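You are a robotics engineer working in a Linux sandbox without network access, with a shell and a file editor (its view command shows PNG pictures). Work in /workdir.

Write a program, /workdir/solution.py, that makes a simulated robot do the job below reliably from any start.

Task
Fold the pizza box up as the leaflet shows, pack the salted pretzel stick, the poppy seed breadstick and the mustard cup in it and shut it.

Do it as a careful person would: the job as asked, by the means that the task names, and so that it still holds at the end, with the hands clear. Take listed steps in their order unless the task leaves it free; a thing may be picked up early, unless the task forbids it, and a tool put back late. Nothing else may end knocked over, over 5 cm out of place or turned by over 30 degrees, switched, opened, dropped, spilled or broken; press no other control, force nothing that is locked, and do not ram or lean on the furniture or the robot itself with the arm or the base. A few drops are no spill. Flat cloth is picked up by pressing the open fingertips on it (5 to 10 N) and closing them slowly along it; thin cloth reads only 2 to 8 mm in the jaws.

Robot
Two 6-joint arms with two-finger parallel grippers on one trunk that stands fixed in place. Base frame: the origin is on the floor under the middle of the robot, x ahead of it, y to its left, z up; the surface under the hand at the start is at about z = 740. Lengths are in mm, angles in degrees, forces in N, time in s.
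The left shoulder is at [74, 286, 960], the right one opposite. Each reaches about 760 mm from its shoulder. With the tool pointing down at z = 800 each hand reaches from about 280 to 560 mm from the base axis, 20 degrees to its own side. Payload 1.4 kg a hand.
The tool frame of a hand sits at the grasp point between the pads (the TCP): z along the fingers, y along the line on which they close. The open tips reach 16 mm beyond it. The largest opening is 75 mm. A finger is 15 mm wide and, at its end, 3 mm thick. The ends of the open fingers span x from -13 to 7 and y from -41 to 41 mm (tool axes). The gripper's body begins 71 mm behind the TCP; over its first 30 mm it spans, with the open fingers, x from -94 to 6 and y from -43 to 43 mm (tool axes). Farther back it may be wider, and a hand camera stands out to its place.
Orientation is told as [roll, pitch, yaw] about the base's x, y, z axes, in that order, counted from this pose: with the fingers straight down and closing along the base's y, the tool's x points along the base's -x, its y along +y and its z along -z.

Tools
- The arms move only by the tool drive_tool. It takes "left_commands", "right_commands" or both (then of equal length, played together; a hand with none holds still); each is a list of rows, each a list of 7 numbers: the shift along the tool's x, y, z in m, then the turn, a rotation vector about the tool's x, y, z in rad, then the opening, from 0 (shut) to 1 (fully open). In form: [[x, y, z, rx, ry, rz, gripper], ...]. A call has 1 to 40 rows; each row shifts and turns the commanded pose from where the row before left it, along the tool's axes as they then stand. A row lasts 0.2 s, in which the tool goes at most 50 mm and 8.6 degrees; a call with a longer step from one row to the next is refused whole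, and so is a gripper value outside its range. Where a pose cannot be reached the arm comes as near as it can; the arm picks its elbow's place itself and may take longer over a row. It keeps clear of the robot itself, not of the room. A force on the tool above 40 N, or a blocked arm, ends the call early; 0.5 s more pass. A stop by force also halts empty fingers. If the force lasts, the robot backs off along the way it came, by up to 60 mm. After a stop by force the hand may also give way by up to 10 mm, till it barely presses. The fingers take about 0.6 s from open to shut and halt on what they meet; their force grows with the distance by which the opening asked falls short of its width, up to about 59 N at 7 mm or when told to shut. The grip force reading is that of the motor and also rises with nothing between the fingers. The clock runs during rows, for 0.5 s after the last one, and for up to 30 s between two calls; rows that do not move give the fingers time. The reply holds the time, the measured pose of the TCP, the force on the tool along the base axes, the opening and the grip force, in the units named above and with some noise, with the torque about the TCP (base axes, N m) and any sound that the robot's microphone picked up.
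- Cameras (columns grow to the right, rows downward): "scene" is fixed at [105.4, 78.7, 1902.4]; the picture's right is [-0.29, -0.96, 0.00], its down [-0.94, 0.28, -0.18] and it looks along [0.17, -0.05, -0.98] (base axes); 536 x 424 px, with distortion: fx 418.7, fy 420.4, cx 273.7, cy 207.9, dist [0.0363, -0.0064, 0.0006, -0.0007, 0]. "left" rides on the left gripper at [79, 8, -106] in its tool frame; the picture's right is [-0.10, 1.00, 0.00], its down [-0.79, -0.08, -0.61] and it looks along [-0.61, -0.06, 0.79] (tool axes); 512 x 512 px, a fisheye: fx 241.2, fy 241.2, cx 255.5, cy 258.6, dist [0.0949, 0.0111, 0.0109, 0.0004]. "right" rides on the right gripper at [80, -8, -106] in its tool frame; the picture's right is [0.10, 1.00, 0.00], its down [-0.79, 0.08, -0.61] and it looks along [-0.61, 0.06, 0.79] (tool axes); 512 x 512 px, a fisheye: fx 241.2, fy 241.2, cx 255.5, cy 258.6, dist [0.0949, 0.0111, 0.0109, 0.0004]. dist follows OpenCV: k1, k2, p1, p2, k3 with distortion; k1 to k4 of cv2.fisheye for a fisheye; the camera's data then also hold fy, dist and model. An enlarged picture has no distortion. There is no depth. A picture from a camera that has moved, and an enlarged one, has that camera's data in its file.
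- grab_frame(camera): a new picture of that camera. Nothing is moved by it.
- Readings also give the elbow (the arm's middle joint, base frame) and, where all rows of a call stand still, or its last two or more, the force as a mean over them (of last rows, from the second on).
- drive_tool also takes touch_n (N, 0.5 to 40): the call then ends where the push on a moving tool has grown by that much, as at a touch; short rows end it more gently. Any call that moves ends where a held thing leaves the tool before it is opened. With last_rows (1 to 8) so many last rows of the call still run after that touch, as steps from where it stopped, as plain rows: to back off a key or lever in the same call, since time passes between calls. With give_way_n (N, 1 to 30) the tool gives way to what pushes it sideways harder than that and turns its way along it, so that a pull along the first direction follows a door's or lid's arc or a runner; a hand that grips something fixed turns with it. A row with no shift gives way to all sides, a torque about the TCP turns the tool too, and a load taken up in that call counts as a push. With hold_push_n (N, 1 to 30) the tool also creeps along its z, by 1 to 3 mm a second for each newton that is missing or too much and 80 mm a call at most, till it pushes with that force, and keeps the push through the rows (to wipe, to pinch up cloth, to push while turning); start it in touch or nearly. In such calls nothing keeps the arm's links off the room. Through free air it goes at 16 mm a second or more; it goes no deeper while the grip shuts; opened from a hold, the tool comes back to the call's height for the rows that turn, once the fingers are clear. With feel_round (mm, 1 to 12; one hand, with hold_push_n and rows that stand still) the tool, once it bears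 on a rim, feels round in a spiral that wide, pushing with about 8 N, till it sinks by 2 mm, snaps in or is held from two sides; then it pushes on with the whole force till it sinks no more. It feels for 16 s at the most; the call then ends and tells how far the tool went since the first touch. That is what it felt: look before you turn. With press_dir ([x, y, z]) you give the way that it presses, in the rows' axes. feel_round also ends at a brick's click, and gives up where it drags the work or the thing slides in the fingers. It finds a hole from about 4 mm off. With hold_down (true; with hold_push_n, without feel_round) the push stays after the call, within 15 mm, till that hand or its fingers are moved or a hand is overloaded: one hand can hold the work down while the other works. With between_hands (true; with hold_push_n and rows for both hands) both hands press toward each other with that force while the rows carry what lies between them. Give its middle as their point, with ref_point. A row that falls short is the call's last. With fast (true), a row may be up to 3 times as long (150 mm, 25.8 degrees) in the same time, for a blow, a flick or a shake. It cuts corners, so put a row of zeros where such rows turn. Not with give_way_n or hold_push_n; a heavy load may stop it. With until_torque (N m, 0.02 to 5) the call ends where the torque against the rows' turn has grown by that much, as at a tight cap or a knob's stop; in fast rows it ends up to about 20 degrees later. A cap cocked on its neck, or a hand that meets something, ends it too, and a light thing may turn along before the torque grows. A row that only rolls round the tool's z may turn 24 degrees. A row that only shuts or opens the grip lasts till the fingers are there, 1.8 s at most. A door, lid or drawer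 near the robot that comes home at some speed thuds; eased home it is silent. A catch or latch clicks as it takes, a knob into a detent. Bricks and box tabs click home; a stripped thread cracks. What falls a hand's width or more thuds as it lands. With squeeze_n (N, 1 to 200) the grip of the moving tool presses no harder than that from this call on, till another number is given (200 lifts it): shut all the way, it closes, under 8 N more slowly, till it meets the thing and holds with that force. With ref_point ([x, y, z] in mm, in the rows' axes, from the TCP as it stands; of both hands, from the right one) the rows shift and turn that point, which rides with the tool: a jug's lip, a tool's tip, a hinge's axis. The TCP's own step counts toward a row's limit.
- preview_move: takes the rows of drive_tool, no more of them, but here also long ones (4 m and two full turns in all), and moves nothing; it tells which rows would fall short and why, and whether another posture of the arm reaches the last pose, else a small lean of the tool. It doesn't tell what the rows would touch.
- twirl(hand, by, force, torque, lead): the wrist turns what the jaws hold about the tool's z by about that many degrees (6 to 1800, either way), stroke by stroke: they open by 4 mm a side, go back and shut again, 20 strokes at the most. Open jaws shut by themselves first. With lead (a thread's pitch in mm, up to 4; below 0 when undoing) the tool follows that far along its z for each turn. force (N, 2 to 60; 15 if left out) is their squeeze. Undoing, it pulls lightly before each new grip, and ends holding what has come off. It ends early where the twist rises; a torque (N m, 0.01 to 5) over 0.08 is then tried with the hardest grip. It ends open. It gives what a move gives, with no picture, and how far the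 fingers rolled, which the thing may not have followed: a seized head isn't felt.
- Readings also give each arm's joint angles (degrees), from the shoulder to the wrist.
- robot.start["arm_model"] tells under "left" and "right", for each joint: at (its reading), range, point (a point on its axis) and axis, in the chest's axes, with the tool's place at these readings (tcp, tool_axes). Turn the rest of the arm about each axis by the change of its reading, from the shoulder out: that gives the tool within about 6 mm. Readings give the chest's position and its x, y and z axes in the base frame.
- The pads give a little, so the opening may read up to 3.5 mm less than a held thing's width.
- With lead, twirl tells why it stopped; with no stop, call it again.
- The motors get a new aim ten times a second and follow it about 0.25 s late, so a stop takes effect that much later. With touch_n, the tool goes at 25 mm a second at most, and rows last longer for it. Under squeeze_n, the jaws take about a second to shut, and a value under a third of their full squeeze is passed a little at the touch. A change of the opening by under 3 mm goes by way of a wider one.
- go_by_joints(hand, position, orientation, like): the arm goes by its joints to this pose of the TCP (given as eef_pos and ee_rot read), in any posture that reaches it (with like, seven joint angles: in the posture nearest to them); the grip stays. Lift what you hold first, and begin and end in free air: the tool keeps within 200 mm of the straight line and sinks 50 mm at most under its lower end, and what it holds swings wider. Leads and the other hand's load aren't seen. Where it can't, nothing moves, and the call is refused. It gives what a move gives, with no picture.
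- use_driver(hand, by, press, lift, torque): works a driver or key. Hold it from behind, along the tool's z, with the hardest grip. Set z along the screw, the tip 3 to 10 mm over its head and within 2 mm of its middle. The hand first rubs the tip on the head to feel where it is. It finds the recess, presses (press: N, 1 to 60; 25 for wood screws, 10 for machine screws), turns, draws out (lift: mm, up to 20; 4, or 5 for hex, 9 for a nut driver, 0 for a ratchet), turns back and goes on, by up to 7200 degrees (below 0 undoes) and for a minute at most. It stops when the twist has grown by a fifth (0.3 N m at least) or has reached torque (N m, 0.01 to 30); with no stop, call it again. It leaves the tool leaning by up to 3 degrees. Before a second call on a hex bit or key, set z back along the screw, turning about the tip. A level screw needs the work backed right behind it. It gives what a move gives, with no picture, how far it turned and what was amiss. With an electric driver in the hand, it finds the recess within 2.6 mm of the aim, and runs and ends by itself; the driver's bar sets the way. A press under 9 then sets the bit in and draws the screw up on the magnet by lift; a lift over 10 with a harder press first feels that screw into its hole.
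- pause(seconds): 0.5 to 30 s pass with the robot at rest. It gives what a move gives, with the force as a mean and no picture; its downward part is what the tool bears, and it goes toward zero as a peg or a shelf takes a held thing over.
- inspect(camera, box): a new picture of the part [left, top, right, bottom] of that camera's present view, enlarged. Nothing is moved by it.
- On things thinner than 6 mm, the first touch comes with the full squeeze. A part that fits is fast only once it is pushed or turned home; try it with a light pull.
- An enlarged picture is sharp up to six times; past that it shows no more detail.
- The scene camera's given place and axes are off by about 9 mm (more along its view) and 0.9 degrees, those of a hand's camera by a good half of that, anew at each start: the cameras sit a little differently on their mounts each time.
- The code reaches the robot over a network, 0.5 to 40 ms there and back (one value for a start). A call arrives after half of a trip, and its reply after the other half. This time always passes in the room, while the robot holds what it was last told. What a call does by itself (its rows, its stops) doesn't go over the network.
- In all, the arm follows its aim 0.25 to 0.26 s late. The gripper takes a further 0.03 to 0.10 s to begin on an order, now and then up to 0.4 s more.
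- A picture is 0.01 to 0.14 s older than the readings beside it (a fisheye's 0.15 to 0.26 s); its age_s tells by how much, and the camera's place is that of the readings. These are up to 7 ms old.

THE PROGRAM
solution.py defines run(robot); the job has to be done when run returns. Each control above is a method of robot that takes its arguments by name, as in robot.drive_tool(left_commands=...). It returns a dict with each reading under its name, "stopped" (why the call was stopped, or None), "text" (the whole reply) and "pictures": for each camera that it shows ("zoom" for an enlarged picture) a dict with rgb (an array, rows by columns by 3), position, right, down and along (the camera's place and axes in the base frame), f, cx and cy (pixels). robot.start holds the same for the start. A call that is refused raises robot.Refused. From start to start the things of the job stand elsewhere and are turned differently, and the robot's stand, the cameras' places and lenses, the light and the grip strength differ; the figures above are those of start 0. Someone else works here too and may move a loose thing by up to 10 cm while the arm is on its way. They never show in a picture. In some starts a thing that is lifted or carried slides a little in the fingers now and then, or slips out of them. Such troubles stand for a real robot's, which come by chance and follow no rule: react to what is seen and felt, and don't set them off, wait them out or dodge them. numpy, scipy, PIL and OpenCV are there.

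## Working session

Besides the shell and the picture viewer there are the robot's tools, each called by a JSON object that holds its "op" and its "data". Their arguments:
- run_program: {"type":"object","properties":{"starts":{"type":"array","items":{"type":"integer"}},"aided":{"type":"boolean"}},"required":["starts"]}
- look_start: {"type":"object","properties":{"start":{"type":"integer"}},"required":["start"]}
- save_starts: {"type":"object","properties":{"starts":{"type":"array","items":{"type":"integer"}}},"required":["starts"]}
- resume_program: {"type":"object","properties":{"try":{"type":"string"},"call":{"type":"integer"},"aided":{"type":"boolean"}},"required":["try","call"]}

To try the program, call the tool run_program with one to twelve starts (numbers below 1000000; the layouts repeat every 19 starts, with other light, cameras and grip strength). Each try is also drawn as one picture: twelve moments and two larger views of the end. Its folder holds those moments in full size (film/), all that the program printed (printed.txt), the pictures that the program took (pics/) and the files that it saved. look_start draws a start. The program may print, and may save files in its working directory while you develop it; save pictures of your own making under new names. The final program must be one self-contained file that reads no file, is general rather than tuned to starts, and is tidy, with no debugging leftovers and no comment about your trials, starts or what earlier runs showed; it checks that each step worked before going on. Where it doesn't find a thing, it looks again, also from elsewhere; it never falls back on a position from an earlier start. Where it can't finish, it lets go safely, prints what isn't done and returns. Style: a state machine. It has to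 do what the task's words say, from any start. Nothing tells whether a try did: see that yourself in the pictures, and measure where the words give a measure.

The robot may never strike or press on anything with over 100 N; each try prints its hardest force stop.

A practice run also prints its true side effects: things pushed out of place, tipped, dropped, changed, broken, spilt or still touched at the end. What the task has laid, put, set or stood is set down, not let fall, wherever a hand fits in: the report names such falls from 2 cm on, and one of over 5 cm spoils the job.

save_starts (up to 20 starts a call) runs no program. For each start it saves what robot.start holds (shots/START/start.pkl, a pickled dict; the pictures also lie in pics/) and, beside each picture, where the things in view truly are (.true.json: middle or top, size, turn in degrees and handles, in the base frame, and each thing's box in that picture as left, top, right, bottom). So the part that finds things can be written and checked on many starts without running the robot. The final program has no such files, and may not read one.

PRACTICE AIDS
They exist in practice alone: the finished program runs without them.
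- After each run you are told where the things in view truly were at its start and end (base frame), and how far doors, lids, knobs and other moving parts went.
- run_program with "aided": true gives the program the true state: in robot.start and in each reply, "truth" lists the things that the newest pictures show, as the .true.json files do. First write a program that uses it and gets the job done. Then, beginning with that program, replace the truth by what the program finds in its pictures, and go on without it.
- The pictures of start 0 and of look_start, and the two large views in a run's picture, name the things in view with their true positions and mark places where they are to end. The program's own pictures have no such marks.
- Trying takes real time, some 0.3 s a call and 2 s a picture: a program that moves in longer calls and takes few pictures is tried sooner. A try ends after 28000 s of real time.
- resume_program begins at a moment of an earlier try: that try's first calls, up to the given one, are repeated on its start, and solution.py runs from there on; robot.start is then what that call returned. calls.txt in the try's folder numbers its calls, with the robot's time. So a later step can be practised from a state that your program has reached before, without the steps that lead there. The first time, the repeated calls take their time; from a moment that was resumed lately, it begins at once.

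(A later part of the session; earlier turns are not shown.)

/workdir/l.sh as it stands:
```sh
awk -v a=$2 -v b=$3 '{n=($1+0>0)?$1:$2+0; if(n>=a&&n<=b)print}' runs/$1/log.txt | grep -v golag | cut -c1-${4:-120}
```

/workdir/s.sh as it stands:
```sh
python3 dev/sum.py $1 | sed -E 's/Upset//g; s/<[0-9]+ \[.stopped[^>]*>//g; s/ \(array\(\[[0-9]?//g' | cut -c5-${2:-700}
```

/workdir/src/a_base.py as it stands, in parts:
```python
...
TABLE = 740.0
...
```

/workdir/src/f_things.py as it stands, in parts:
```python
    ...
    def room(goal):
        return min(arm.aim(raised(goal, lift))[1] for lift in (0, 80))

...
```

```bash
cd /workdir && sh s.sh 087
```

```text
start38 surve sides++++++ ears+++ front++ cc+ back_+ wings++ flap+ pack+++ shut+ (655 [-1 0 0] nW-8 flap-12 fW-29) END top=87 in=94 bw=88 lid=93 flap=87 nW=89 fW=89
start39 surve sides+++++++ ears+++ front++ cc+ back_+ wings++ flap+ pack+++ shut+ (682 [0 2 0] fW-27 flap-21) END top=88 in=93 bw=87 lid=92 flap=87 nW=88 fW=89
start40 surve sides++++++ ears+++ front+++  <395 ('stopped in row 2 (left hand): the force on the tool p>+ (412 [0 0 0] top-16 in+16) cc+ back_+ wings++ flap+ pack+++ shut+ (716 [-1 0 0] flap-12 nW-7 fW-27) END top=88 in=91 bw=88 lid=93 flap=87 nW=89 fW=89
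start41 surve sides+++++ ears++ front++ cc+ back_+ wings++ flap+ pack+++ shut+ (627 [-1 -1 0] fW-27 nW-11) END top=89 in=92 bw=87 lid=93 flap=87 nW=89 fW=89
start42 surve sides+++++ ears+++ front++ cc+ back_+ wings++ flap+ (473 [0 4 0] ) pack+++ shut+ (634 [0 0 0] nW-9 fW-27 flap+7) END top=87 in=92 bw=88 lid=94 flap=85 nW=89 fW=89
start43 surve sides+++++++++++++ ears+++ front++ cc+ back_ (558 [-4 1 0] )+ wings++ flap+ pack+  <702 Slip('stopped in row 6 (right hand): the held thing left the>+++ shut+ (833 [0 1 0] nW-8 fW-22) END top=92 in=87 bw=88 lid=92 flap=87 nW=88 fW=89
start44 surve sides++++++ ears+++ front+++ (390 [0 0 0] top-15 in+14) cc+ back_+ wings++ flap+ pack+++ shut <634 Lost('the box is not in sight') look_over_box>+ (650 [ 0 -2 1] )+ <696 ('the left hand did not land where it should') tuck_fla>+ <741 ('the flap does not go in') tuck_flap>+ (756 [-2 -2 0] flap-9) <764 ('the lid does not follow') lower_lid>+ (784 [ 0 -5 0] )+ END top=84 in=94 bw=52 lid=51 flap=68 nW=88 fW=87
start45 surve sides+++++ ears++ front+++ cc+ back_+ wings++ flap+ pack+++ shut+ END top=86 in=92 bw=88 lid=93 flap=87 nW=88 fW=89
```

```bash
cd /workdir; sh l.sh 087_start44 618 765 125 | grep -v -E "recover|release|==" | sed -E 's/ H[0-9]+//; s/ (fbe|nbe|in|top)[-+=][0-9]+//g' | head -52
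```

```text
 619 ferry l(-57 0 83) L(1 2 5) F(0 1 1)8 w50.7 
 look 622 [368.3 -96.9 -5.5] ERR [-12.7 5.3 1.3] bw+8 lid+4 | 
 624 put_down l(-58 1 3) L(2 1 4) F(0 0 1)3 w50.7 
 626 open_and l(-57 0 3) L(1 1 4) F(0 1 1)3 w62.8 
 628 open_and l(-55 0 96) L(-1 2 1) F(0 0 0)2 w74.5 
 thing 629 mustard 0.91 (array([311.1, -91.4, 743. ]), 0) ([324.0, -96.0, 758.0], 18.0, 0)
 look 634 [368.3 -96.9 -5.5] ERR [-12.7 5.4 1.4] lid+3 bw+8 | 
UPSET 634 Lost('the box is not in sight') look_over_box
 look 650 [370. -99.2 -4.8] ERR [-11.1 3.1 2.1] lid+3 bw+8 | 
 look 655 [371.1 -98. -5.9] ERR [-9.9 4.3 1. ] lid+3 bw+8 | 
 659 take_box r(5 -98 102) L(0 0 0) F(0 0 0)7 w49.9 
 661 grip r(4 -99 20) L(1 1 2) F(-1 0 2)3 w8.6
 663 swing_bo r(14 -56 20) L(-1 2 2) F(-1 0 -4)9 w8.6 box=(393, -61, -6, 0)
 665 leave_bo r(6 -99 21) L(-1 1 1) F(0 0 1)2 w39.8 
 look 672 [381.3 -58.6 -4.7] ERR [-11.7 2.4 0.9] lid+3 bw+8 | 
 674 hold r(-2 -94 57) L(2 -3 -1) F(0 2 -14)17 w0.0 
 676 lower_li l(3 291 96) L(-3 4 2) F(-3 3 1)6 w0.0 bw=14 flap=75
 678 lower_li l(1 237 166) L(-1 4 0) F(-2 2 1)6 w0.0 flap=72
 680 lower_li l(0 158 207) L(0 6 -1) F(-1 2 1)2 w0.0 
 682 lower_li l(-1 82 195) L(1 5 5) F(-1 2 2)3 w0.0 
 684 lower_li l(-5 34 160) L(5 3 10) F(-1 3 2)8 w0.0 
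 686 lower_li l(-7 13 124) L(7 -1 16) F(-1 2 2)3 w0.0 
 688 lower_li l(-7 4 88) L(7 -5 17) F(-1 2 2)7 w0.0 
 692 tuck_fla r(-2 -74 113) L(2 2 4) F(0 0 1)3 w44.5 
 696 hold l(-23 119 21) L(23 -23 36) F(0 1 2)1 w0.0 
UPSET 696 Upset('the left hand did not land where it should') tuck_flap
 look 709 [382.4 -57.1 -5.2] bw=12 lid=-3 ERR [-11.5 4. 0.8] | 
 711 hold r(-2 -93 57) L(2 -4 -1) F(0 2 -15)14 w0.0 
 713 lower_li l(1 309 34) L(-1 6 1) F(-2 3 1)6 w0.0 
 715 lower_li l(2 268 131) L(-2 4 3) F(-3 3 1)8 w0.0 bw=38 lid=1
 717 lower_li l(1 202 188) L(-1 4 2) F(-2 2 1)2 w0.0 bw=59 lid=4
 719 lower_li l(2 120 204) L(-2 3 3) F(-1 1 1)5 w0.0 bw=80 lid=8
 721 lower_li l(1 55 187) L(-1 5 1) F(-1 2 0)3 w0.0 bw=90 lid=20
 723 lower_li l(0 15 147) L(0 5 4) F(-1 2 0)5 w0.0 lid=44
 725 lower_li l(-2 -3 98) L(2 2 7) F(-1 2 0)3 w0.0 lid=69
 729 tuck_fla r(-1 -74 113) L(1 2 4) F(0 0 1)2 w44.1 
 733 hold l(0 92 59) L(0 4 -2) F(0 0 -9)12 w0.0 lid=74
 735 tuck_fla r(-3 -71 106) L(3 0 2) F(0 1 0)8 w39.0 bw=88 lid=77
 737 tuck_fla r(-3 -74 96) L(3 5 5) F(0 4 -1)3 w34.3 bw=86 lid=82 flap=75
 739 tuck_fla r(-3 -75 98) L(3 1 -21) F(2 9 -10)19 w33.9 
 741 tuck_fla r(-3 -76 99) L(3 0 -35) F(2 13 -14)21 w33.9 
UPSET 741 Upset('the flap does not go in') tuck_flap
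 look 756 [381.1 -55.2 -4.2] bw=53 lid=47 flap=58 nW=87 fW=87 ERR [-13.2 3.1 0.9] lid-5 flap-9 | 
 758 hold r(-2 -94 57) L(2 -3 -1) F(0 2 -14)17 w0.0 
 760 lower_li l(1 108 183) L(-1 3 4) F(-1 2 1)2 w0.0 
 762 lower_li l(-1 56 162) L(1 -2 2) F(1 -3 -3)7 w0.0 bw=62 lid=61
 764 lower_li l(25 41 161) L(-25 -20 -24) F(5 -16 -13)22 w0.0 bw=64 fw=91 box=(412, -69, -14, 0)
UPSET 764 Upset('the lid does not follow') lower_lid
```

```bash
cd /workdir && sh l.sh 087_start44 430 560 125 | grep -E "look|bw=|box=|lid=" | sed -E 's/ H[0-9]+//; s/ (in|top)[-+=][0-9]+//g' | head -32; grep -m1 -A1 misses runs/087_start44/log.txt | tail -1 | cut -c1-420; python3 -c "
import cv2;a=cv2.imread('runs/087_start44/room.png');b=cv2.imread(sorted(__import__('glob').glob('runs/087_start44/film/*'))[8]);a=cv2.resize(a.transpose(1,0,2)[::-1,::-1].copy(),(622,400));cv2.imwrite('m.png',cv2.hconcat([a,cv2.resize(b,(640,400))]))"
```

```text
 look 431 [377.9 -68.6 35.7] bw=-5 ERR [-9.4 3. 0.4] fbe+3 | lid=-2
 437 together r(5 -87 11) L(0 1 4) F(-1 -2 -2)6 w8.6 l(-28 252 -42) L(-2 0 6) F(0 0 2)6 w2.0 bw=55 lid=11 box=(388, -73, 36, 
 439 crease_b l(-29 191 36) L(-1 1 5) F(0 0 2)12 w2.0 bw=83 lid=8
 442 together r(5 -91 14) L(0 -1 6) F(-1 -1 -3)5 w8.6 l(-29 288 40) L(-1 3 2) F(0 2 0)7 w2.0 bw=41 lid=0 box=(393, -79, 35, 2
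 444 crease_b l(-31 334 211) L(1 1 1) F(0 1 0)4 w74.5 bw=39
 446 swing_bo r(5 -97 17) L(0 -3 6) F(-1 0 -3)10 w8.6 box=(394, -79, 35, 23)
 look 450 [381.2 -67.6 35.6] bw=40 ERR [-8.6 4.7 0.8] fbe+3 | 
 look 456 [380.4 -67.7 35.6] bw=39 ERR [-9.2 4.7 0.9] fbe+3 | 
 464 crease_w l(-63 253 141) L(0 0 2) F(0 1 1)3 w2.0 nW=149 flap=-19 box=(392, -77, 34, 23)
 look 473 [378.5 -66. 35.5] bw=38 ERR [-9.2 4.9 0.8] fbe+3 | 
 479 crease_w l(61 252 140) L(1 2 1) F(0 1 0)4 w2.0 flap=-21 fW=150 box=(391, -75, 34, 24)
 look 488 [377.1 -64.2 35.4] bw=36 ERR [-8.7 4.9 1.1] flap+10 fbe+3 | 
 492 swing_bo r(-54 -70 5) L(4 2 4) F(-1 0 -2)8 w8.6 bw=30 box=(391, -62, -5, 0)
 look 496 [380.5 -59.5 -4.8] bw=28 ERR [-10.5 2.5 0.4] flap+9 fbe+3 | 
 500 grip l(1 328 125) L(-1 2 0) F(-2 2 1)1 w2.0 lid=-2 flap=0
 502 crease_f l(2 307 130) L(-2 -5 -4) F(-2 -1 -1)5 w2.0 lid=0 flap=120
 look 511 [382.6 -55.4 -4.5] flap=72 bw=28 ERR [-8.4 6. 0.6] fbe+3 | 
 look 520 [380.7 -56.7 -4.3] ERR [-10.3 4.8 0.7] fbe+3 | 
 look 544 [378.7 -56.9 -4.3] ERR [-12.3 4.5 0.7] fbe+3 | 
 548 open_and r(46 3 3) L(3 -2 5) F(0 0 1)3 w47.2 box=(393, -62, -5, 0)
 look 556 [381.5 -57.6 -4.5] ERR [-11.4 4.1 0.6] fbe+3 | 
[462.5 -62.1 12.1] [[0.7, 0.06, 1.36, 3.96, -0.64, 0.97, 0.05, 0.06, 0.57, 0.63, 6.41, 4.15, 1.39, 0.07, -1.01, 0.17, -1.57, -2.22, 0.54, -0.32, -0.56, -0.18], [0.47, -0.2, 0.31, -0.12, 1.42, -2.4, 0.06, 0.03, 0.64, 0.68, -7.98, -5.05, -1.01, -0.27, -0.76, 0.12, -0.67, 1.3, -2.99, -0.47, -0.19, -0.16]] 235 [array([1., -1.]), array([1.2, -4.9])]
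```

View /workdir/m.png

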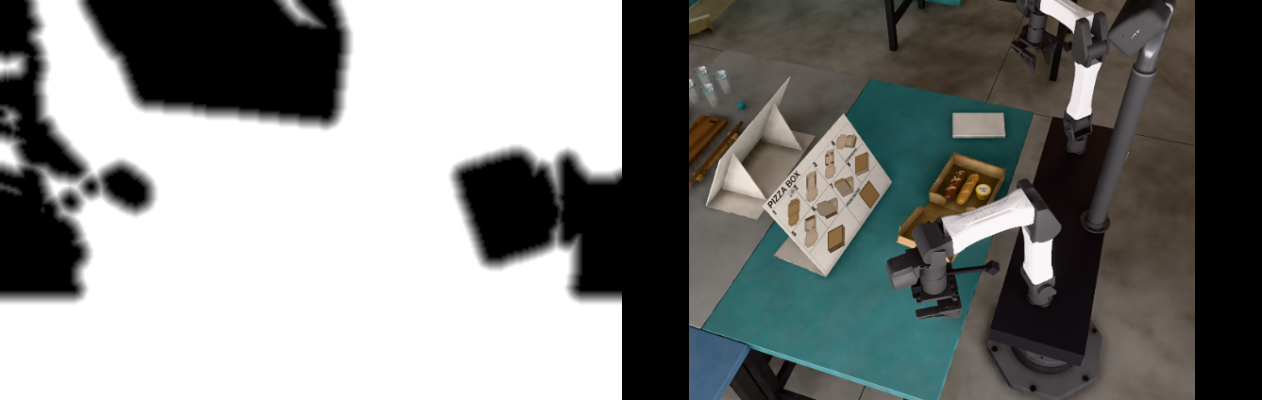

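```bash
cd /workdir && sh l.sh 087_start44 575 619 135 | sed -E 's/ H[0-9]+//; s/ (in|top)[-+=][0-9]+//g; s/array//' | tail -14; echo; sh l.sh 087_start43 80 330 135 | grep -E "look.*s=|pinch_up.*w[456]|sweep.*s=" | grep -v "look.*ERR.*| *$(printf '\001')" | sed -E 's/ H[0-9]+//; s/ERR.*\|//' | cut -c1-90 | head -24; sh l.sh 087_start40 388 395 200
```

```text
 582 put_down r(-1 1 3) L(2 0 5) F(0 0 2)2 w30.0 
 584 open_and r(-3 0 3) L(4 1 5) F(0 0 2)3 w47.2 lid=-2
 586 open_and r(0 3 97) L(1 -1 1) F(0 0 0)2 w74.9 
 thing 587 poppy s 0.87 (([379.3, -54.7, 743. ]), 86) ([392.0, -61.0, 757.0], -95.0, 0)
 look 592 [382. -57.8 -4.3] ERR [-11.4 4.1 0.5] | 
 thing 597 mustard 0.92 (([466.9, 388.2, 740. ]), 0) ([480.0, 383.0, 755.0], 0.0, 0)
 thing 602 mustard 0.94 (([465.5, 389.6, 740. ]), 0) ([480.0, 383.0, 755.0], 0.0, 0)
 thing 605 mustard 0.83 (([474.7, 328.4, 740. ]), 0) ([495.0, 290.0, 755.0], 3.0, 0)
 thing 608 mustard 0.95 (([479.1, 296. , 740. ]), 0) ([495.0, 290.0, 755.0], 3.0, 0)
 thing 611 mustard 0.94 (([478.8, 296.2, 740. ]), 0) ([495.0, 290.0, 755.0], 3.0, 0)
 613 pick_up l(71 358 2) L(-2 3 2) F(0 0 0)7 w74.9 bw=19 lid=-4 box=(381, -102, -7, 0)
 615 pick_up l(71 357 2) L(-2 3 3) F(0 1 0)5 w50.7 
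 617 pick_up l(72 356 72) L(-3 4 2) F(0 1 0)10 w50.7 
 619 ferry l(-57 0 83) L(1 2 5) F(0 1 1)8 w50.7 

 look 120 [439.8 -15.5 -12.1] ns=15  
 128 sweep_ov r(-108 -45 37) L(3 3 -3) F(5 0 -1)9 w50.4 ns=77 box=(427, -23, -12, 0)
 130 sweep_ov r(-69 -43 29) L(0 -2 2) F(5 0 -4)15 w50.5 nfe=-2 ns=136 nbe=-2
 133 sweep_ov r(-113 -42 72) L(0 1 0) F(0 0 0)5 w50.0 ns=80
 look 140 [441.8 -17.7 -10.9] ns=79  
 166 pinch_up r(76 -55 7) L(7 0 -1) F(-2 0 -19)19 w49.0 fs=8
 look 176 [353.2 -49.8 -2.8] fs=8  
 185 sweep_ov r(133 -53 41) L(-27 14 -6) F(-8 3 0)12 w50.9 fs=26 box=(334, -54, -6, 8)
 190 sweep_ov r(112 -40 73) L(2 1 0) F(0 0 0)3 w50.0 fs=11 box=(309, -54, -18, 2)
 look 197 [323.9 -50.7 -17.2] fs=12  
 229 sweep_ov r(133 -49 42) L(-27 11 -7) F(-8 2 0)14 w51.1 fs=27 box=(330, -62, -6, 9)
 234 sweep_ov r(114 -40 72) L(0 2 1) F(0 0 0)3 w50.3 fs=12 box=(307, -61, -17, 3)
 look 241 [322.9 -59.1 -15.6] fs=12  
 272 sweep_ov r(133 -49 43) L(-27 10 -8) F(-8 2 0)11 w50.8 fs=29 box=(332, -57, -6, 9)
 274 sweep_ov r(104 -70 35) L(-34 25 -4) F(-10 5 -3)12 w51.0 fs=50 box=(316, -58, -14, 1)
 277 sweep_ov r(115 -43 71) L(-2 4 1) F(0 1 0)2 w50.0 fs=29 box=(315, -58, -14, 3)
 look 284 [330.9 -56.4 -13.3] fs=29  
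 312 sweep_ov r(123 -37 7) L(13 0 4) F(-2 0 -2)7 w50.0 fs=0
 314 sweep_ov r(62 -46 27) L(40 7 9) F(0 0 1)7 w50.0 fs=12
 look 326 [349.9 -53.3 -3.5] fs=12  
 388 seat_tab r(-1 -104 12) L(1 1 -1) F(0 0 -1)2 w8.7 H21 top=71 in=109
 391 seat_tab r(-1 -100 4) L(1 2 0) F(0 0 0)2 w8.4 H21 
 393 seat_tab r(-2 -101 4) L(2 3 0) F(0 -6 -1)5 w8.4 H21 
 !! 395 ['stopped in row 2 (left hand): the force on the tool passed its limit at 40 N (the readings are from after the stop); the commanded pose is now the measured one']
 395 seat_tab r(0 -88 5) L(0 -5 1) F(0 -8 0)2 w30.0 H3 box=(379, -62, 0, 0)
UPSET 395 Upset('stopped in row 2 (left hand): the force on the tool passed its limit at 40 N (the readings are from after the stop); the commanded pose is now the measured one') seat_tabs
```

```bash
cd /workdir
for r in runs/08[3467]*; do grep -h -A4 -m1 "tuck_fla" $r/log.txt | grep -E " hold |tuck" | sed -n '2,3p' | sed -E 's/ F\([^)]*\)[0-9]* w[0-9.]+//; s/ H[0-9]+//; s/ (fbe|nbe)=[0-9]+//g; s/box=.*//; s/tuck_fla .\([^)]*\) L\([^)]*\)/|/; s/^ [0-9]+//; s/ L\([^)]*\)//; s/hold//' | tr -d '\n' | sed "s/^/${r: -2}/"; echo; done | grep . | paste - - ; for r in runs/08[3-7]*; do n=${r##*start}; echo $((n%19)):$(grep -m1 -A1 misses $r/log.txt | tail -1 | grep -o -E "\]\] [0-9]+" | cut -c4-); done | sort -n -u | tr '\n' ' '; ls runs/087_start43/s1[4-9]*.hex runs/087_start44/s{5[89],7[45]}*.hex
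```

```text
19  l(-2 96 57)  | flap=88 lid=70	20  l(2 94 58)  | bw=88 lid=71 flap=84 
23  l(-3 98 57)  | flap=87 lid=71	25  l(-2 95 57)  | bw=87 lid=72 flap=86
27  l(-1 96 57)  | lid=70 flap=87	26  r(-2 99 57)  | lid=70 flap=87
34  r(-2 99 57)  | flap=88 lid=70	22  l(-1 95 59)  | flap=87 lid=70
29  l(-3 96 57) lid=68 | lid=71 flap=82	32  l(1 96 58)  | lid=70 flap=84
35  l(-1 98 57)  | lid=70 flap=87	36  r(0 96 57)  | flap=88 lid=70
38  l(0 99 57) lid=67 | lid=70 flap=90	39  l(-1 96 56)  | bw=87 lid=72 flap=87
40  l(-1 96 58)  | flap=92 lid=70	41  l(-1 95 59)  | flap=88 lid=70
42  l(-1 95 58) lid=68 | lid=71 flap=87	43  l(-1 96 58)  | lid=71 flap=88
44  l(-23 119 21) UPSET 696 Upset('the left hand did not land where it should') tuck_flap	45  r(-3 96 58)  | flap=83 lid=69
0:155 1:135 2:255 3:160 4:235 5:305 6:235 7:100 8:200 9:145 10:290 11:260 13:295 14:150 15:245 16:255 17:140 18:240 runs/087_start43/s150.hex
runs/087_start43/s171.hex
runs/087_start43/s192.hex
runs/087_start44/s587.hex
runs/087_start44/s751.hex
```

```bash
cd /workdir && wc -l src/*.py && cat src/a_base.py src/b_motion.py
```

```text
  104 src/a_base.py
  267 src/b_motion.py
  149 src/c_box.py
  263 src/d_sight.py
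   93 src/e_survey.py
  110 src/f_things.py
  567 src/g_hands.py
  260 src/h_job.py
 1813 total
"""Folds a pizza box from its flat blank, packs two bread sticks and a mustard cup and shuts it."""
import re
from collections import Counter, namedtuple
from contextlib import suppress
from copy import copy
from itertools import product
from operator import itemgetter

import cv2
import numpy as np
from scipy.spatial.transform import Rotation

X, Y, Z = np.eye(3)
ZERO = np.zeros(3)
HANDS = ('left', 'right')
TABLE = 740.0


class Upset(Exception):
    """A move did not run as planned."""


class Lost(Upset):
    """The box is not where the hands look for it."""


class Slip(Upset):
    """What lay between the fingers has left them."""


class GiveUp(Exception):
    """A step cannot be finished."""


# ---------------------------------------------------------------- geometry

def vec(*values):
    return np.array(values, float)


def norm(v):
    return float(np.linalg.norm(v))


def unit(v):
    return np.asarray(v, float) / norm(v)


def sind(a):
    return np.sin(np.radians(a))


def cosd(a):
    return np.cos(np.radians(a))


def atand(y, x):
    return np.degrees(np.arctan2(y, x))


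def wrap(a, period=360.0):
    return (a + period / 2) % period - period / 2


def cross(a, b):
    return vec(a[1] * b[2] - a[2] * b[1], a[2] * b[0] - a[0] * b[2], a[0] * b[1] - a[1] * b[0])


def rx(a):
    c, s = cosd(a), sind(a)
    return np.array([[1, 0, 0], [0, c, -s], [0, s, c]])


def ry(a):
    c, s = cosd(a), sind(a)
    return np.array([[c, 0, s], [0, 1, 0], [-s, 0, c]])


def rz(a):
    c, s = cosd(a), sind(a)
    return np.array([[c, -s, 0], [s, c, 0], [0, 0, 1]])


def turn(w):
    """Matrix of a rotation vector in degrees."""
    return cv2.Rodrigues(np.radians(np.asarray(w, float)))[0]


def turn_of(R):
    """Rotation vector of a matrix, in degrees."""
    return np.degrees(Rotation.from_matrix(R).as_rotvec())


def axes(z, x):
    """Tool axes with the fingers along z and the camera toward x."""
    z = unit(z)
    x = unit(x - z * (z @ x))
    return np.column_stack([x, cross(z, x), z])


def camera_axes(picture):
    return np.column_stack([picture['right'], picture['down'], picture['along']])


# ---------------------------------------------------------------- arms

SHOULDER = {'left': vec(60, 300, 960), 'right': vec(60, -300, 960)}
STIFFNESS = np.radians([80, 80, 80, 10, 10, 10])   # N m per degree
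FRICTION_LAG = vec(.2, .48, .4, .3, .32, .28)      # degrees
FLEX = vec(.05, .05, .05, .45, .7, .5)             # degrees per N m that the readings miss
JOINT_LIMIT = vec(148, 118, 174, 88.5, 88.5, 118)
MAX_LEAD = 115                                     # mm by which a command may lie beyond the tool
TIP = 15.5
OPEN = 75.0
FREE = 34                                          # mm per row in free air

# Where the TCP truly is to be, the opening, the force that the tool point `at` is to exert,
# and how many mm a row may cover on the way there.
Goal = namedtuple('Goal', 'p R opening force at step', defaults=(ZERO, ZERO, 30))


def chain(hand, q):
    """TCP, tool axes and the (point, axis) of each joint."""
    p, R = SHOULDER[hand], rz(q[0])
    joints = [(p, Z)]
    for link, angle in ((vec(20, 0, 0), q[1]), (vec(0, 0, 264), q[2]), (vec(-60, 0, 245), q[3])):
        p = p + R @ link
        joints.append((p, R[:, 1]))
        R = R @ ry(angle)
    p = p + R[:, 2] * 73.9
    joints.append((p, -R[:, 0]))
    R = R @ rx(-q[4])
    joints.append((p, -R[:, 2]))
    R = R @ rz(-q[5])
    return p + R @ vec(44, 0, 166.7), R, joints


def solve_joints(hand, p, R):
    """Joint angles for a pose, and the room left to the nearest limit (about degrees)."""
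    wrist = p - R @ vec(44, 0, 166.7) - SHOULDER[hand]
    q1 = atand(wrist[1], wrist[0])
    out, across, z = vec(cosd(q1), sind(q1), 0), vec(-sind(q1), cosd(q1), 0), R[:, 2]
    link = unit(z - across * (across @ z))
    reach = wrist - 73.9 * link - 20 * out
    bend = np.degrees(np.arccos(np.clip((reach @ reach - 264 ** 2 - 252.2 ** 2) / (528 * 252.2), -1, .99)))
    q2 = atand(reach @ out, reach[2]) - atand(252.2 * sind(bend), 264 + 252.2 * cosd(bend))
    q3 = bend + 13.78
    side = cross(link, across)
    q = vec(q1, q2, q3, atand(link @ out, link[2]) % 360 - q2 - q3, np.degrees(np.arcsin(across @ z)),
            atand(cross(side, R[:, 0]) @ z, -side @ R[:, 0]))
    return q, min((513 - norm(reach)) / 3, *(JOINT_LIMIT - abs(q)))


def jacobian(joints, point):
    """Joint torques (N m) per newton at a point."""
    return np.array([cross(axis, point - origin) for origin, axis in joints]) / 1000


def true_pose(hand, cal, q):
    """Tool pose at joint readings q; cal holds joint offsets, sag and the shoulder's error."""
    _, R, joints = chain(hand, q)
    at = [origin for origin, _ in joints]
    masses = (((at[1] + at[2]) / 2, 1.4), ((at[2] + at[3]) / 2, 1.0),
              ((at[3] + at[4]) / 2 + joints[4][1] * 40, .45), (at[4] + R[:, 2] * 50, 1.0))
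    q = q + cal[:6]
    for i in range(1, 5):
        lever = sum(m * (c - at[i]) for c, m in masses[i - 1:])
        q[i] += cal[5 + i] * cross(lever, joints[i][1])[2] * .00981
    p, R, _ = chain(hand, q)
    base = turn(cal[13:16])
    return base @ (p - SHOULDER[hand]) + SHOULDER[hand] + cal[10:13], base @ R


def blend(a, b, t):
    R = a.R @ turn(turn_of(a.R.T @ b.R) * t)
    return Goal(a.p + (b.p - a.p) * t, R, a.opening + (b.opening - a.opening) * t,
                a.force + (b.force - a.force) * t, a.at + (b.at - a.at) * t)


def raised(goal, lift, **changes):
    return goal._replace(p=goal.p + lift * Z, **changes)


class Arm:
    """Turns true goals into commands, allowing for the soft joints and their friction."""

    def __init__(self, hand, reply):
        self.hand = hand
        self.side = 1 if hand == 'left' else -1
        self.cal = np.r_[np.zeros(6), FLEX[1:5], np.zeros(12)]
        self.cast = np.zeros(2)
        self.read(reply)
        self.command, self.adrift = self.reading, False
        self.restart(self.width)
        (p, R), picture = self.reading, reply['pictures'][hand]
        self.mount = R.T @ (picture['position'] - p), R.T @ camera_axes(picture)

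    def read(self, reply):
        R = Rotation.from_euler('xyz', reply[self.hand + '_ee_rot'], degrees=True).as_matrix()
        self.reading = vec(*reply[self.hand + '_eef_pos']), R * vec(-1, 1, -1)
        self.q = solve_joints(self.hand, *self.reading)[0]
        self.width = reply[self.hand + '_grip_width']

    def restart(self, opening):
        """Drops the planned way and takes the present pose as the goal."""
        self.q_command = solve_joints(self.hand, *self.command)[0]
        self.q_wanted = self.q
        self.heading = np.zeros(6)
        self.goal = Goal(*true_pose(self.hand, self.cal, self.q), opening)

    def recalibrate(self, cal):
        self.cal = cal
        self.goal = Goal(*true_pose(self.hand, cal, self.q_wanted), self.goal.opening)

    def load(self):
        """Joint torques by which the arm presses on something."""
        return STIFFNESS * (self.q_command - FRICTION_LAG * self.heading - self.q)

    def pose(self):
        return true_pose(self.hand, self.cal, self.q - FLEX * self.load())

    def camera(self, cal, p, R):
        """Place and axes of the hand's camera at a tool pose."""
        return p + R @ (self.mount[0] + cal[16:19]), R @ turn(cal[19:]) @ self.mount[1]

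    def lag(self):
        """How far the working point of the tool is from its goal."""
        p, R = self.pose()
        return self.goal.p - p + (self.goal.R - R) @ self.goal.at

    def aim(self, goal):
        """Joint command for a goal, and its room to the limits."""
        p, R = goal.p, goal.R
        q, room = solve_joints(self.hand, p, R)
        for _ in range(2):
            p_true, R_true = true_pose(self.hand, self.cal, q)
            p_read, R_read, _ = chain(self.hand, q)
            q, room = solve_joints(self.hand, p + p_read - p_true, R @ R_true.T @ R_read)
        p, R, joints = chain(self.hand, q)
        J = jacobian(joints, p + R @ goal.at)
        lead = (1 / STIFFNESS + FLEX) * (J @ goal.force)
        q = q + lead * min(1, MAX_LEAD / (norm(J.T @ np.radians(lead)) * 1000 + 1e-6))
        return np.clip(q, -JOINT_LIMIT, JOINT_LIMIT), min(room, q[2] - 22, *(JOINT_LIMIT - abs(q)))

    def outward(self, point):
        return unit((point - SHOULDER[self.hand]) * (1, 1, 0))

    def within_reach(self, goal):
        """The goal with the fingers leaning outward by as much as it takes to reach it."""
        axis = cross(self.outward(goal.p), Z)
        for lean in range(0, 50, 4):
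            R = turn(axis * lean) @ goal.R
            leaning = goal._replace(p=goal.p + (goal.R - R) @ goal.at, R=R)
            if self.aim(leaning)[1] > 2:
                return leaning
        return goal

    def path(self, goals):
        """(joints, opening) for each row of a way through the goals: straight, or by the joints in free air."""
        rows = []
        for goal in goals:
            start = self.goal
            (first, _), (last, room) = self.aim(start), self.aim(goal)
            if room < -3:
                raise Upset(f'the {self.hand} hand cannot reach {goal.p.round()}')
            count = int(np.ceil(max(norm(goal.p - start.p) / goal.step, norm(turn_of(start.R.T @ goal.R)) / 7,
                                    norm(goal.force - start.force) / 7, 1e-6,
                                    abs(last - first).max() / 8 * (goal.step == FREE))))
            for t in np.arange(1, count + 1) / count:
                between = blend(start, goal, t)
                rows.append((first + (last - first) * t if goal.step == FREE else self.aim(between)[0], between.opening))
            self.goal = goal
        return rows

    def commands(self, q, opening):
        """Commanded poses, one for each row, that take the arm to these joint angles."""
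        self.heading = np.clip(self.heading + (q - self.q_wanted) / .3, -1, 1)
        self.q_wanted = q
        start, self.q_command = self.q_command, q + FRICTION_LAG * self.heading
        (p0, R0, _), (p, R, _) = chain(self.hand, start), chain(self.hand, self.q_command)
        count = int(max(norm(p - p0) / 40, norm(turn_of(R0.T @ R)) / 8.2, norm(self.q_command - start) / 20)) + 1
        count += count > 1
        return [Goal(*chain(self.hand, start + (self.q_command - start) * (i + 1) / count)[:2], opening)
                for i in range(count)]

    def rows(self, commands):
        rows, (p0, R0) = [], self.command
        for p, R, opening, *_ in commands:
            rows.append([*(R0.T @ (p - p0) / 1000).tolist(), *np.radians(turn_of(R0.T @ R)).tolist(),
                         float(np.clip(opening / OPEN, 0, 1))])
            p0, R0 = p, R
        return rows


class Body:
    """Both arms behind one way of moving."""

    def __init__(self, robot):
        self.robot = robot
        self.reply = robot.start
        self.arms = {hand: Arm(hand, robot.start) for hand in HANDS}
        self.clicks = 0

    def ask(self, control, **arguments):
        reply = getattr(self.robot, control)(**arguments)
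        self.clicks += reply['text'].count('click')
        return reply

    def do(self, control, **arguments):
        self.reply = self.ask(control, **arguments)
        for arm in self.arms.values():
            arm.read(self.reply)

    def wait(self, seconds):
        self.do('pause', seconds=seconds)

    def resync(self):
        """Makes the commands agree with where the arms are after a stop."""
        for hand, arm in self.arms.items():
            if arm.adrift:
                arm.command = arm.reading
                with suppress(self.robot.Refused):
                    self.do('go_by_joints', hand=hand, position=self.reply[hand + '_eef_pos'],
                            orientation=self.reply[hand + '_ee_rot'])
                    arm.adrift = bool(self.reply['stopped'])
            arm.restart(arm.goal.opening)

    def move(self, ways, **options):
        """Moves arms through their goals together."""
        paths = {arm: arm.path(goals) for arm, goals in ways.items()}
        length = max(map(len, paths.values()))
        index = 0
        while index < length:
            batch = {arm: [] for arm in paths}
            size = 0
            while index < length and size < 30:
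                for arm, path in paths.items():
                    batch[arm] += arm.commands(*path[min(index, len(path) - 1)])
                size = max(map(len, batch.values()))
                for commands in batch.values():
                    commands += commands[-1:] * (size - len(commands))
                index += 1
            self.do('drive_tool', **self.cleared(batch), **options)
            for arm, commands in batch.items():
                arm.command = commands[-1][:2]
                arm.q_command = solve_joints(arm.hand, *arm.command)[0]
            if self.reply['stopped'] or 'hand out' in self.reply['text']:
                for arm in self.arms.values() if self.reply['stopped'] else batch:
                    arm.adrift = True
                reason = self.reply['stopped'] or 'a pose was out of reach'
                raise (Slip if 'left the tool' in reason else Upset)(reason)

    def cleared(self, batch):
        """Rows for these commands; those that would come too near the trunk are moved off it."""
        def rows(margin):
            return {arm.hand + '_commands': arm.rows([each._replace(p=each.p - margin * X) for each in commands])
                    for arm, commands in batch.items()}

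        for _ in range(12):
            text = self.ask('preview_move', **rows(5))['text']
            short = re.search(r'(left|right) hand would fall short: row ([\d, ]+) \(row \d+: ([^;]*)', text)
            if not short:
                return rows(0)
            if 'body' not in short[3]:
                break
            commands = batch[self.arms[short[1]]]
            for i in map(int, short[2].split(',')):
                commands[i - 1] = commands[i - 1]._replace(p=commands[i - 1].p + 6 * X)
        raise Upset(text)
```

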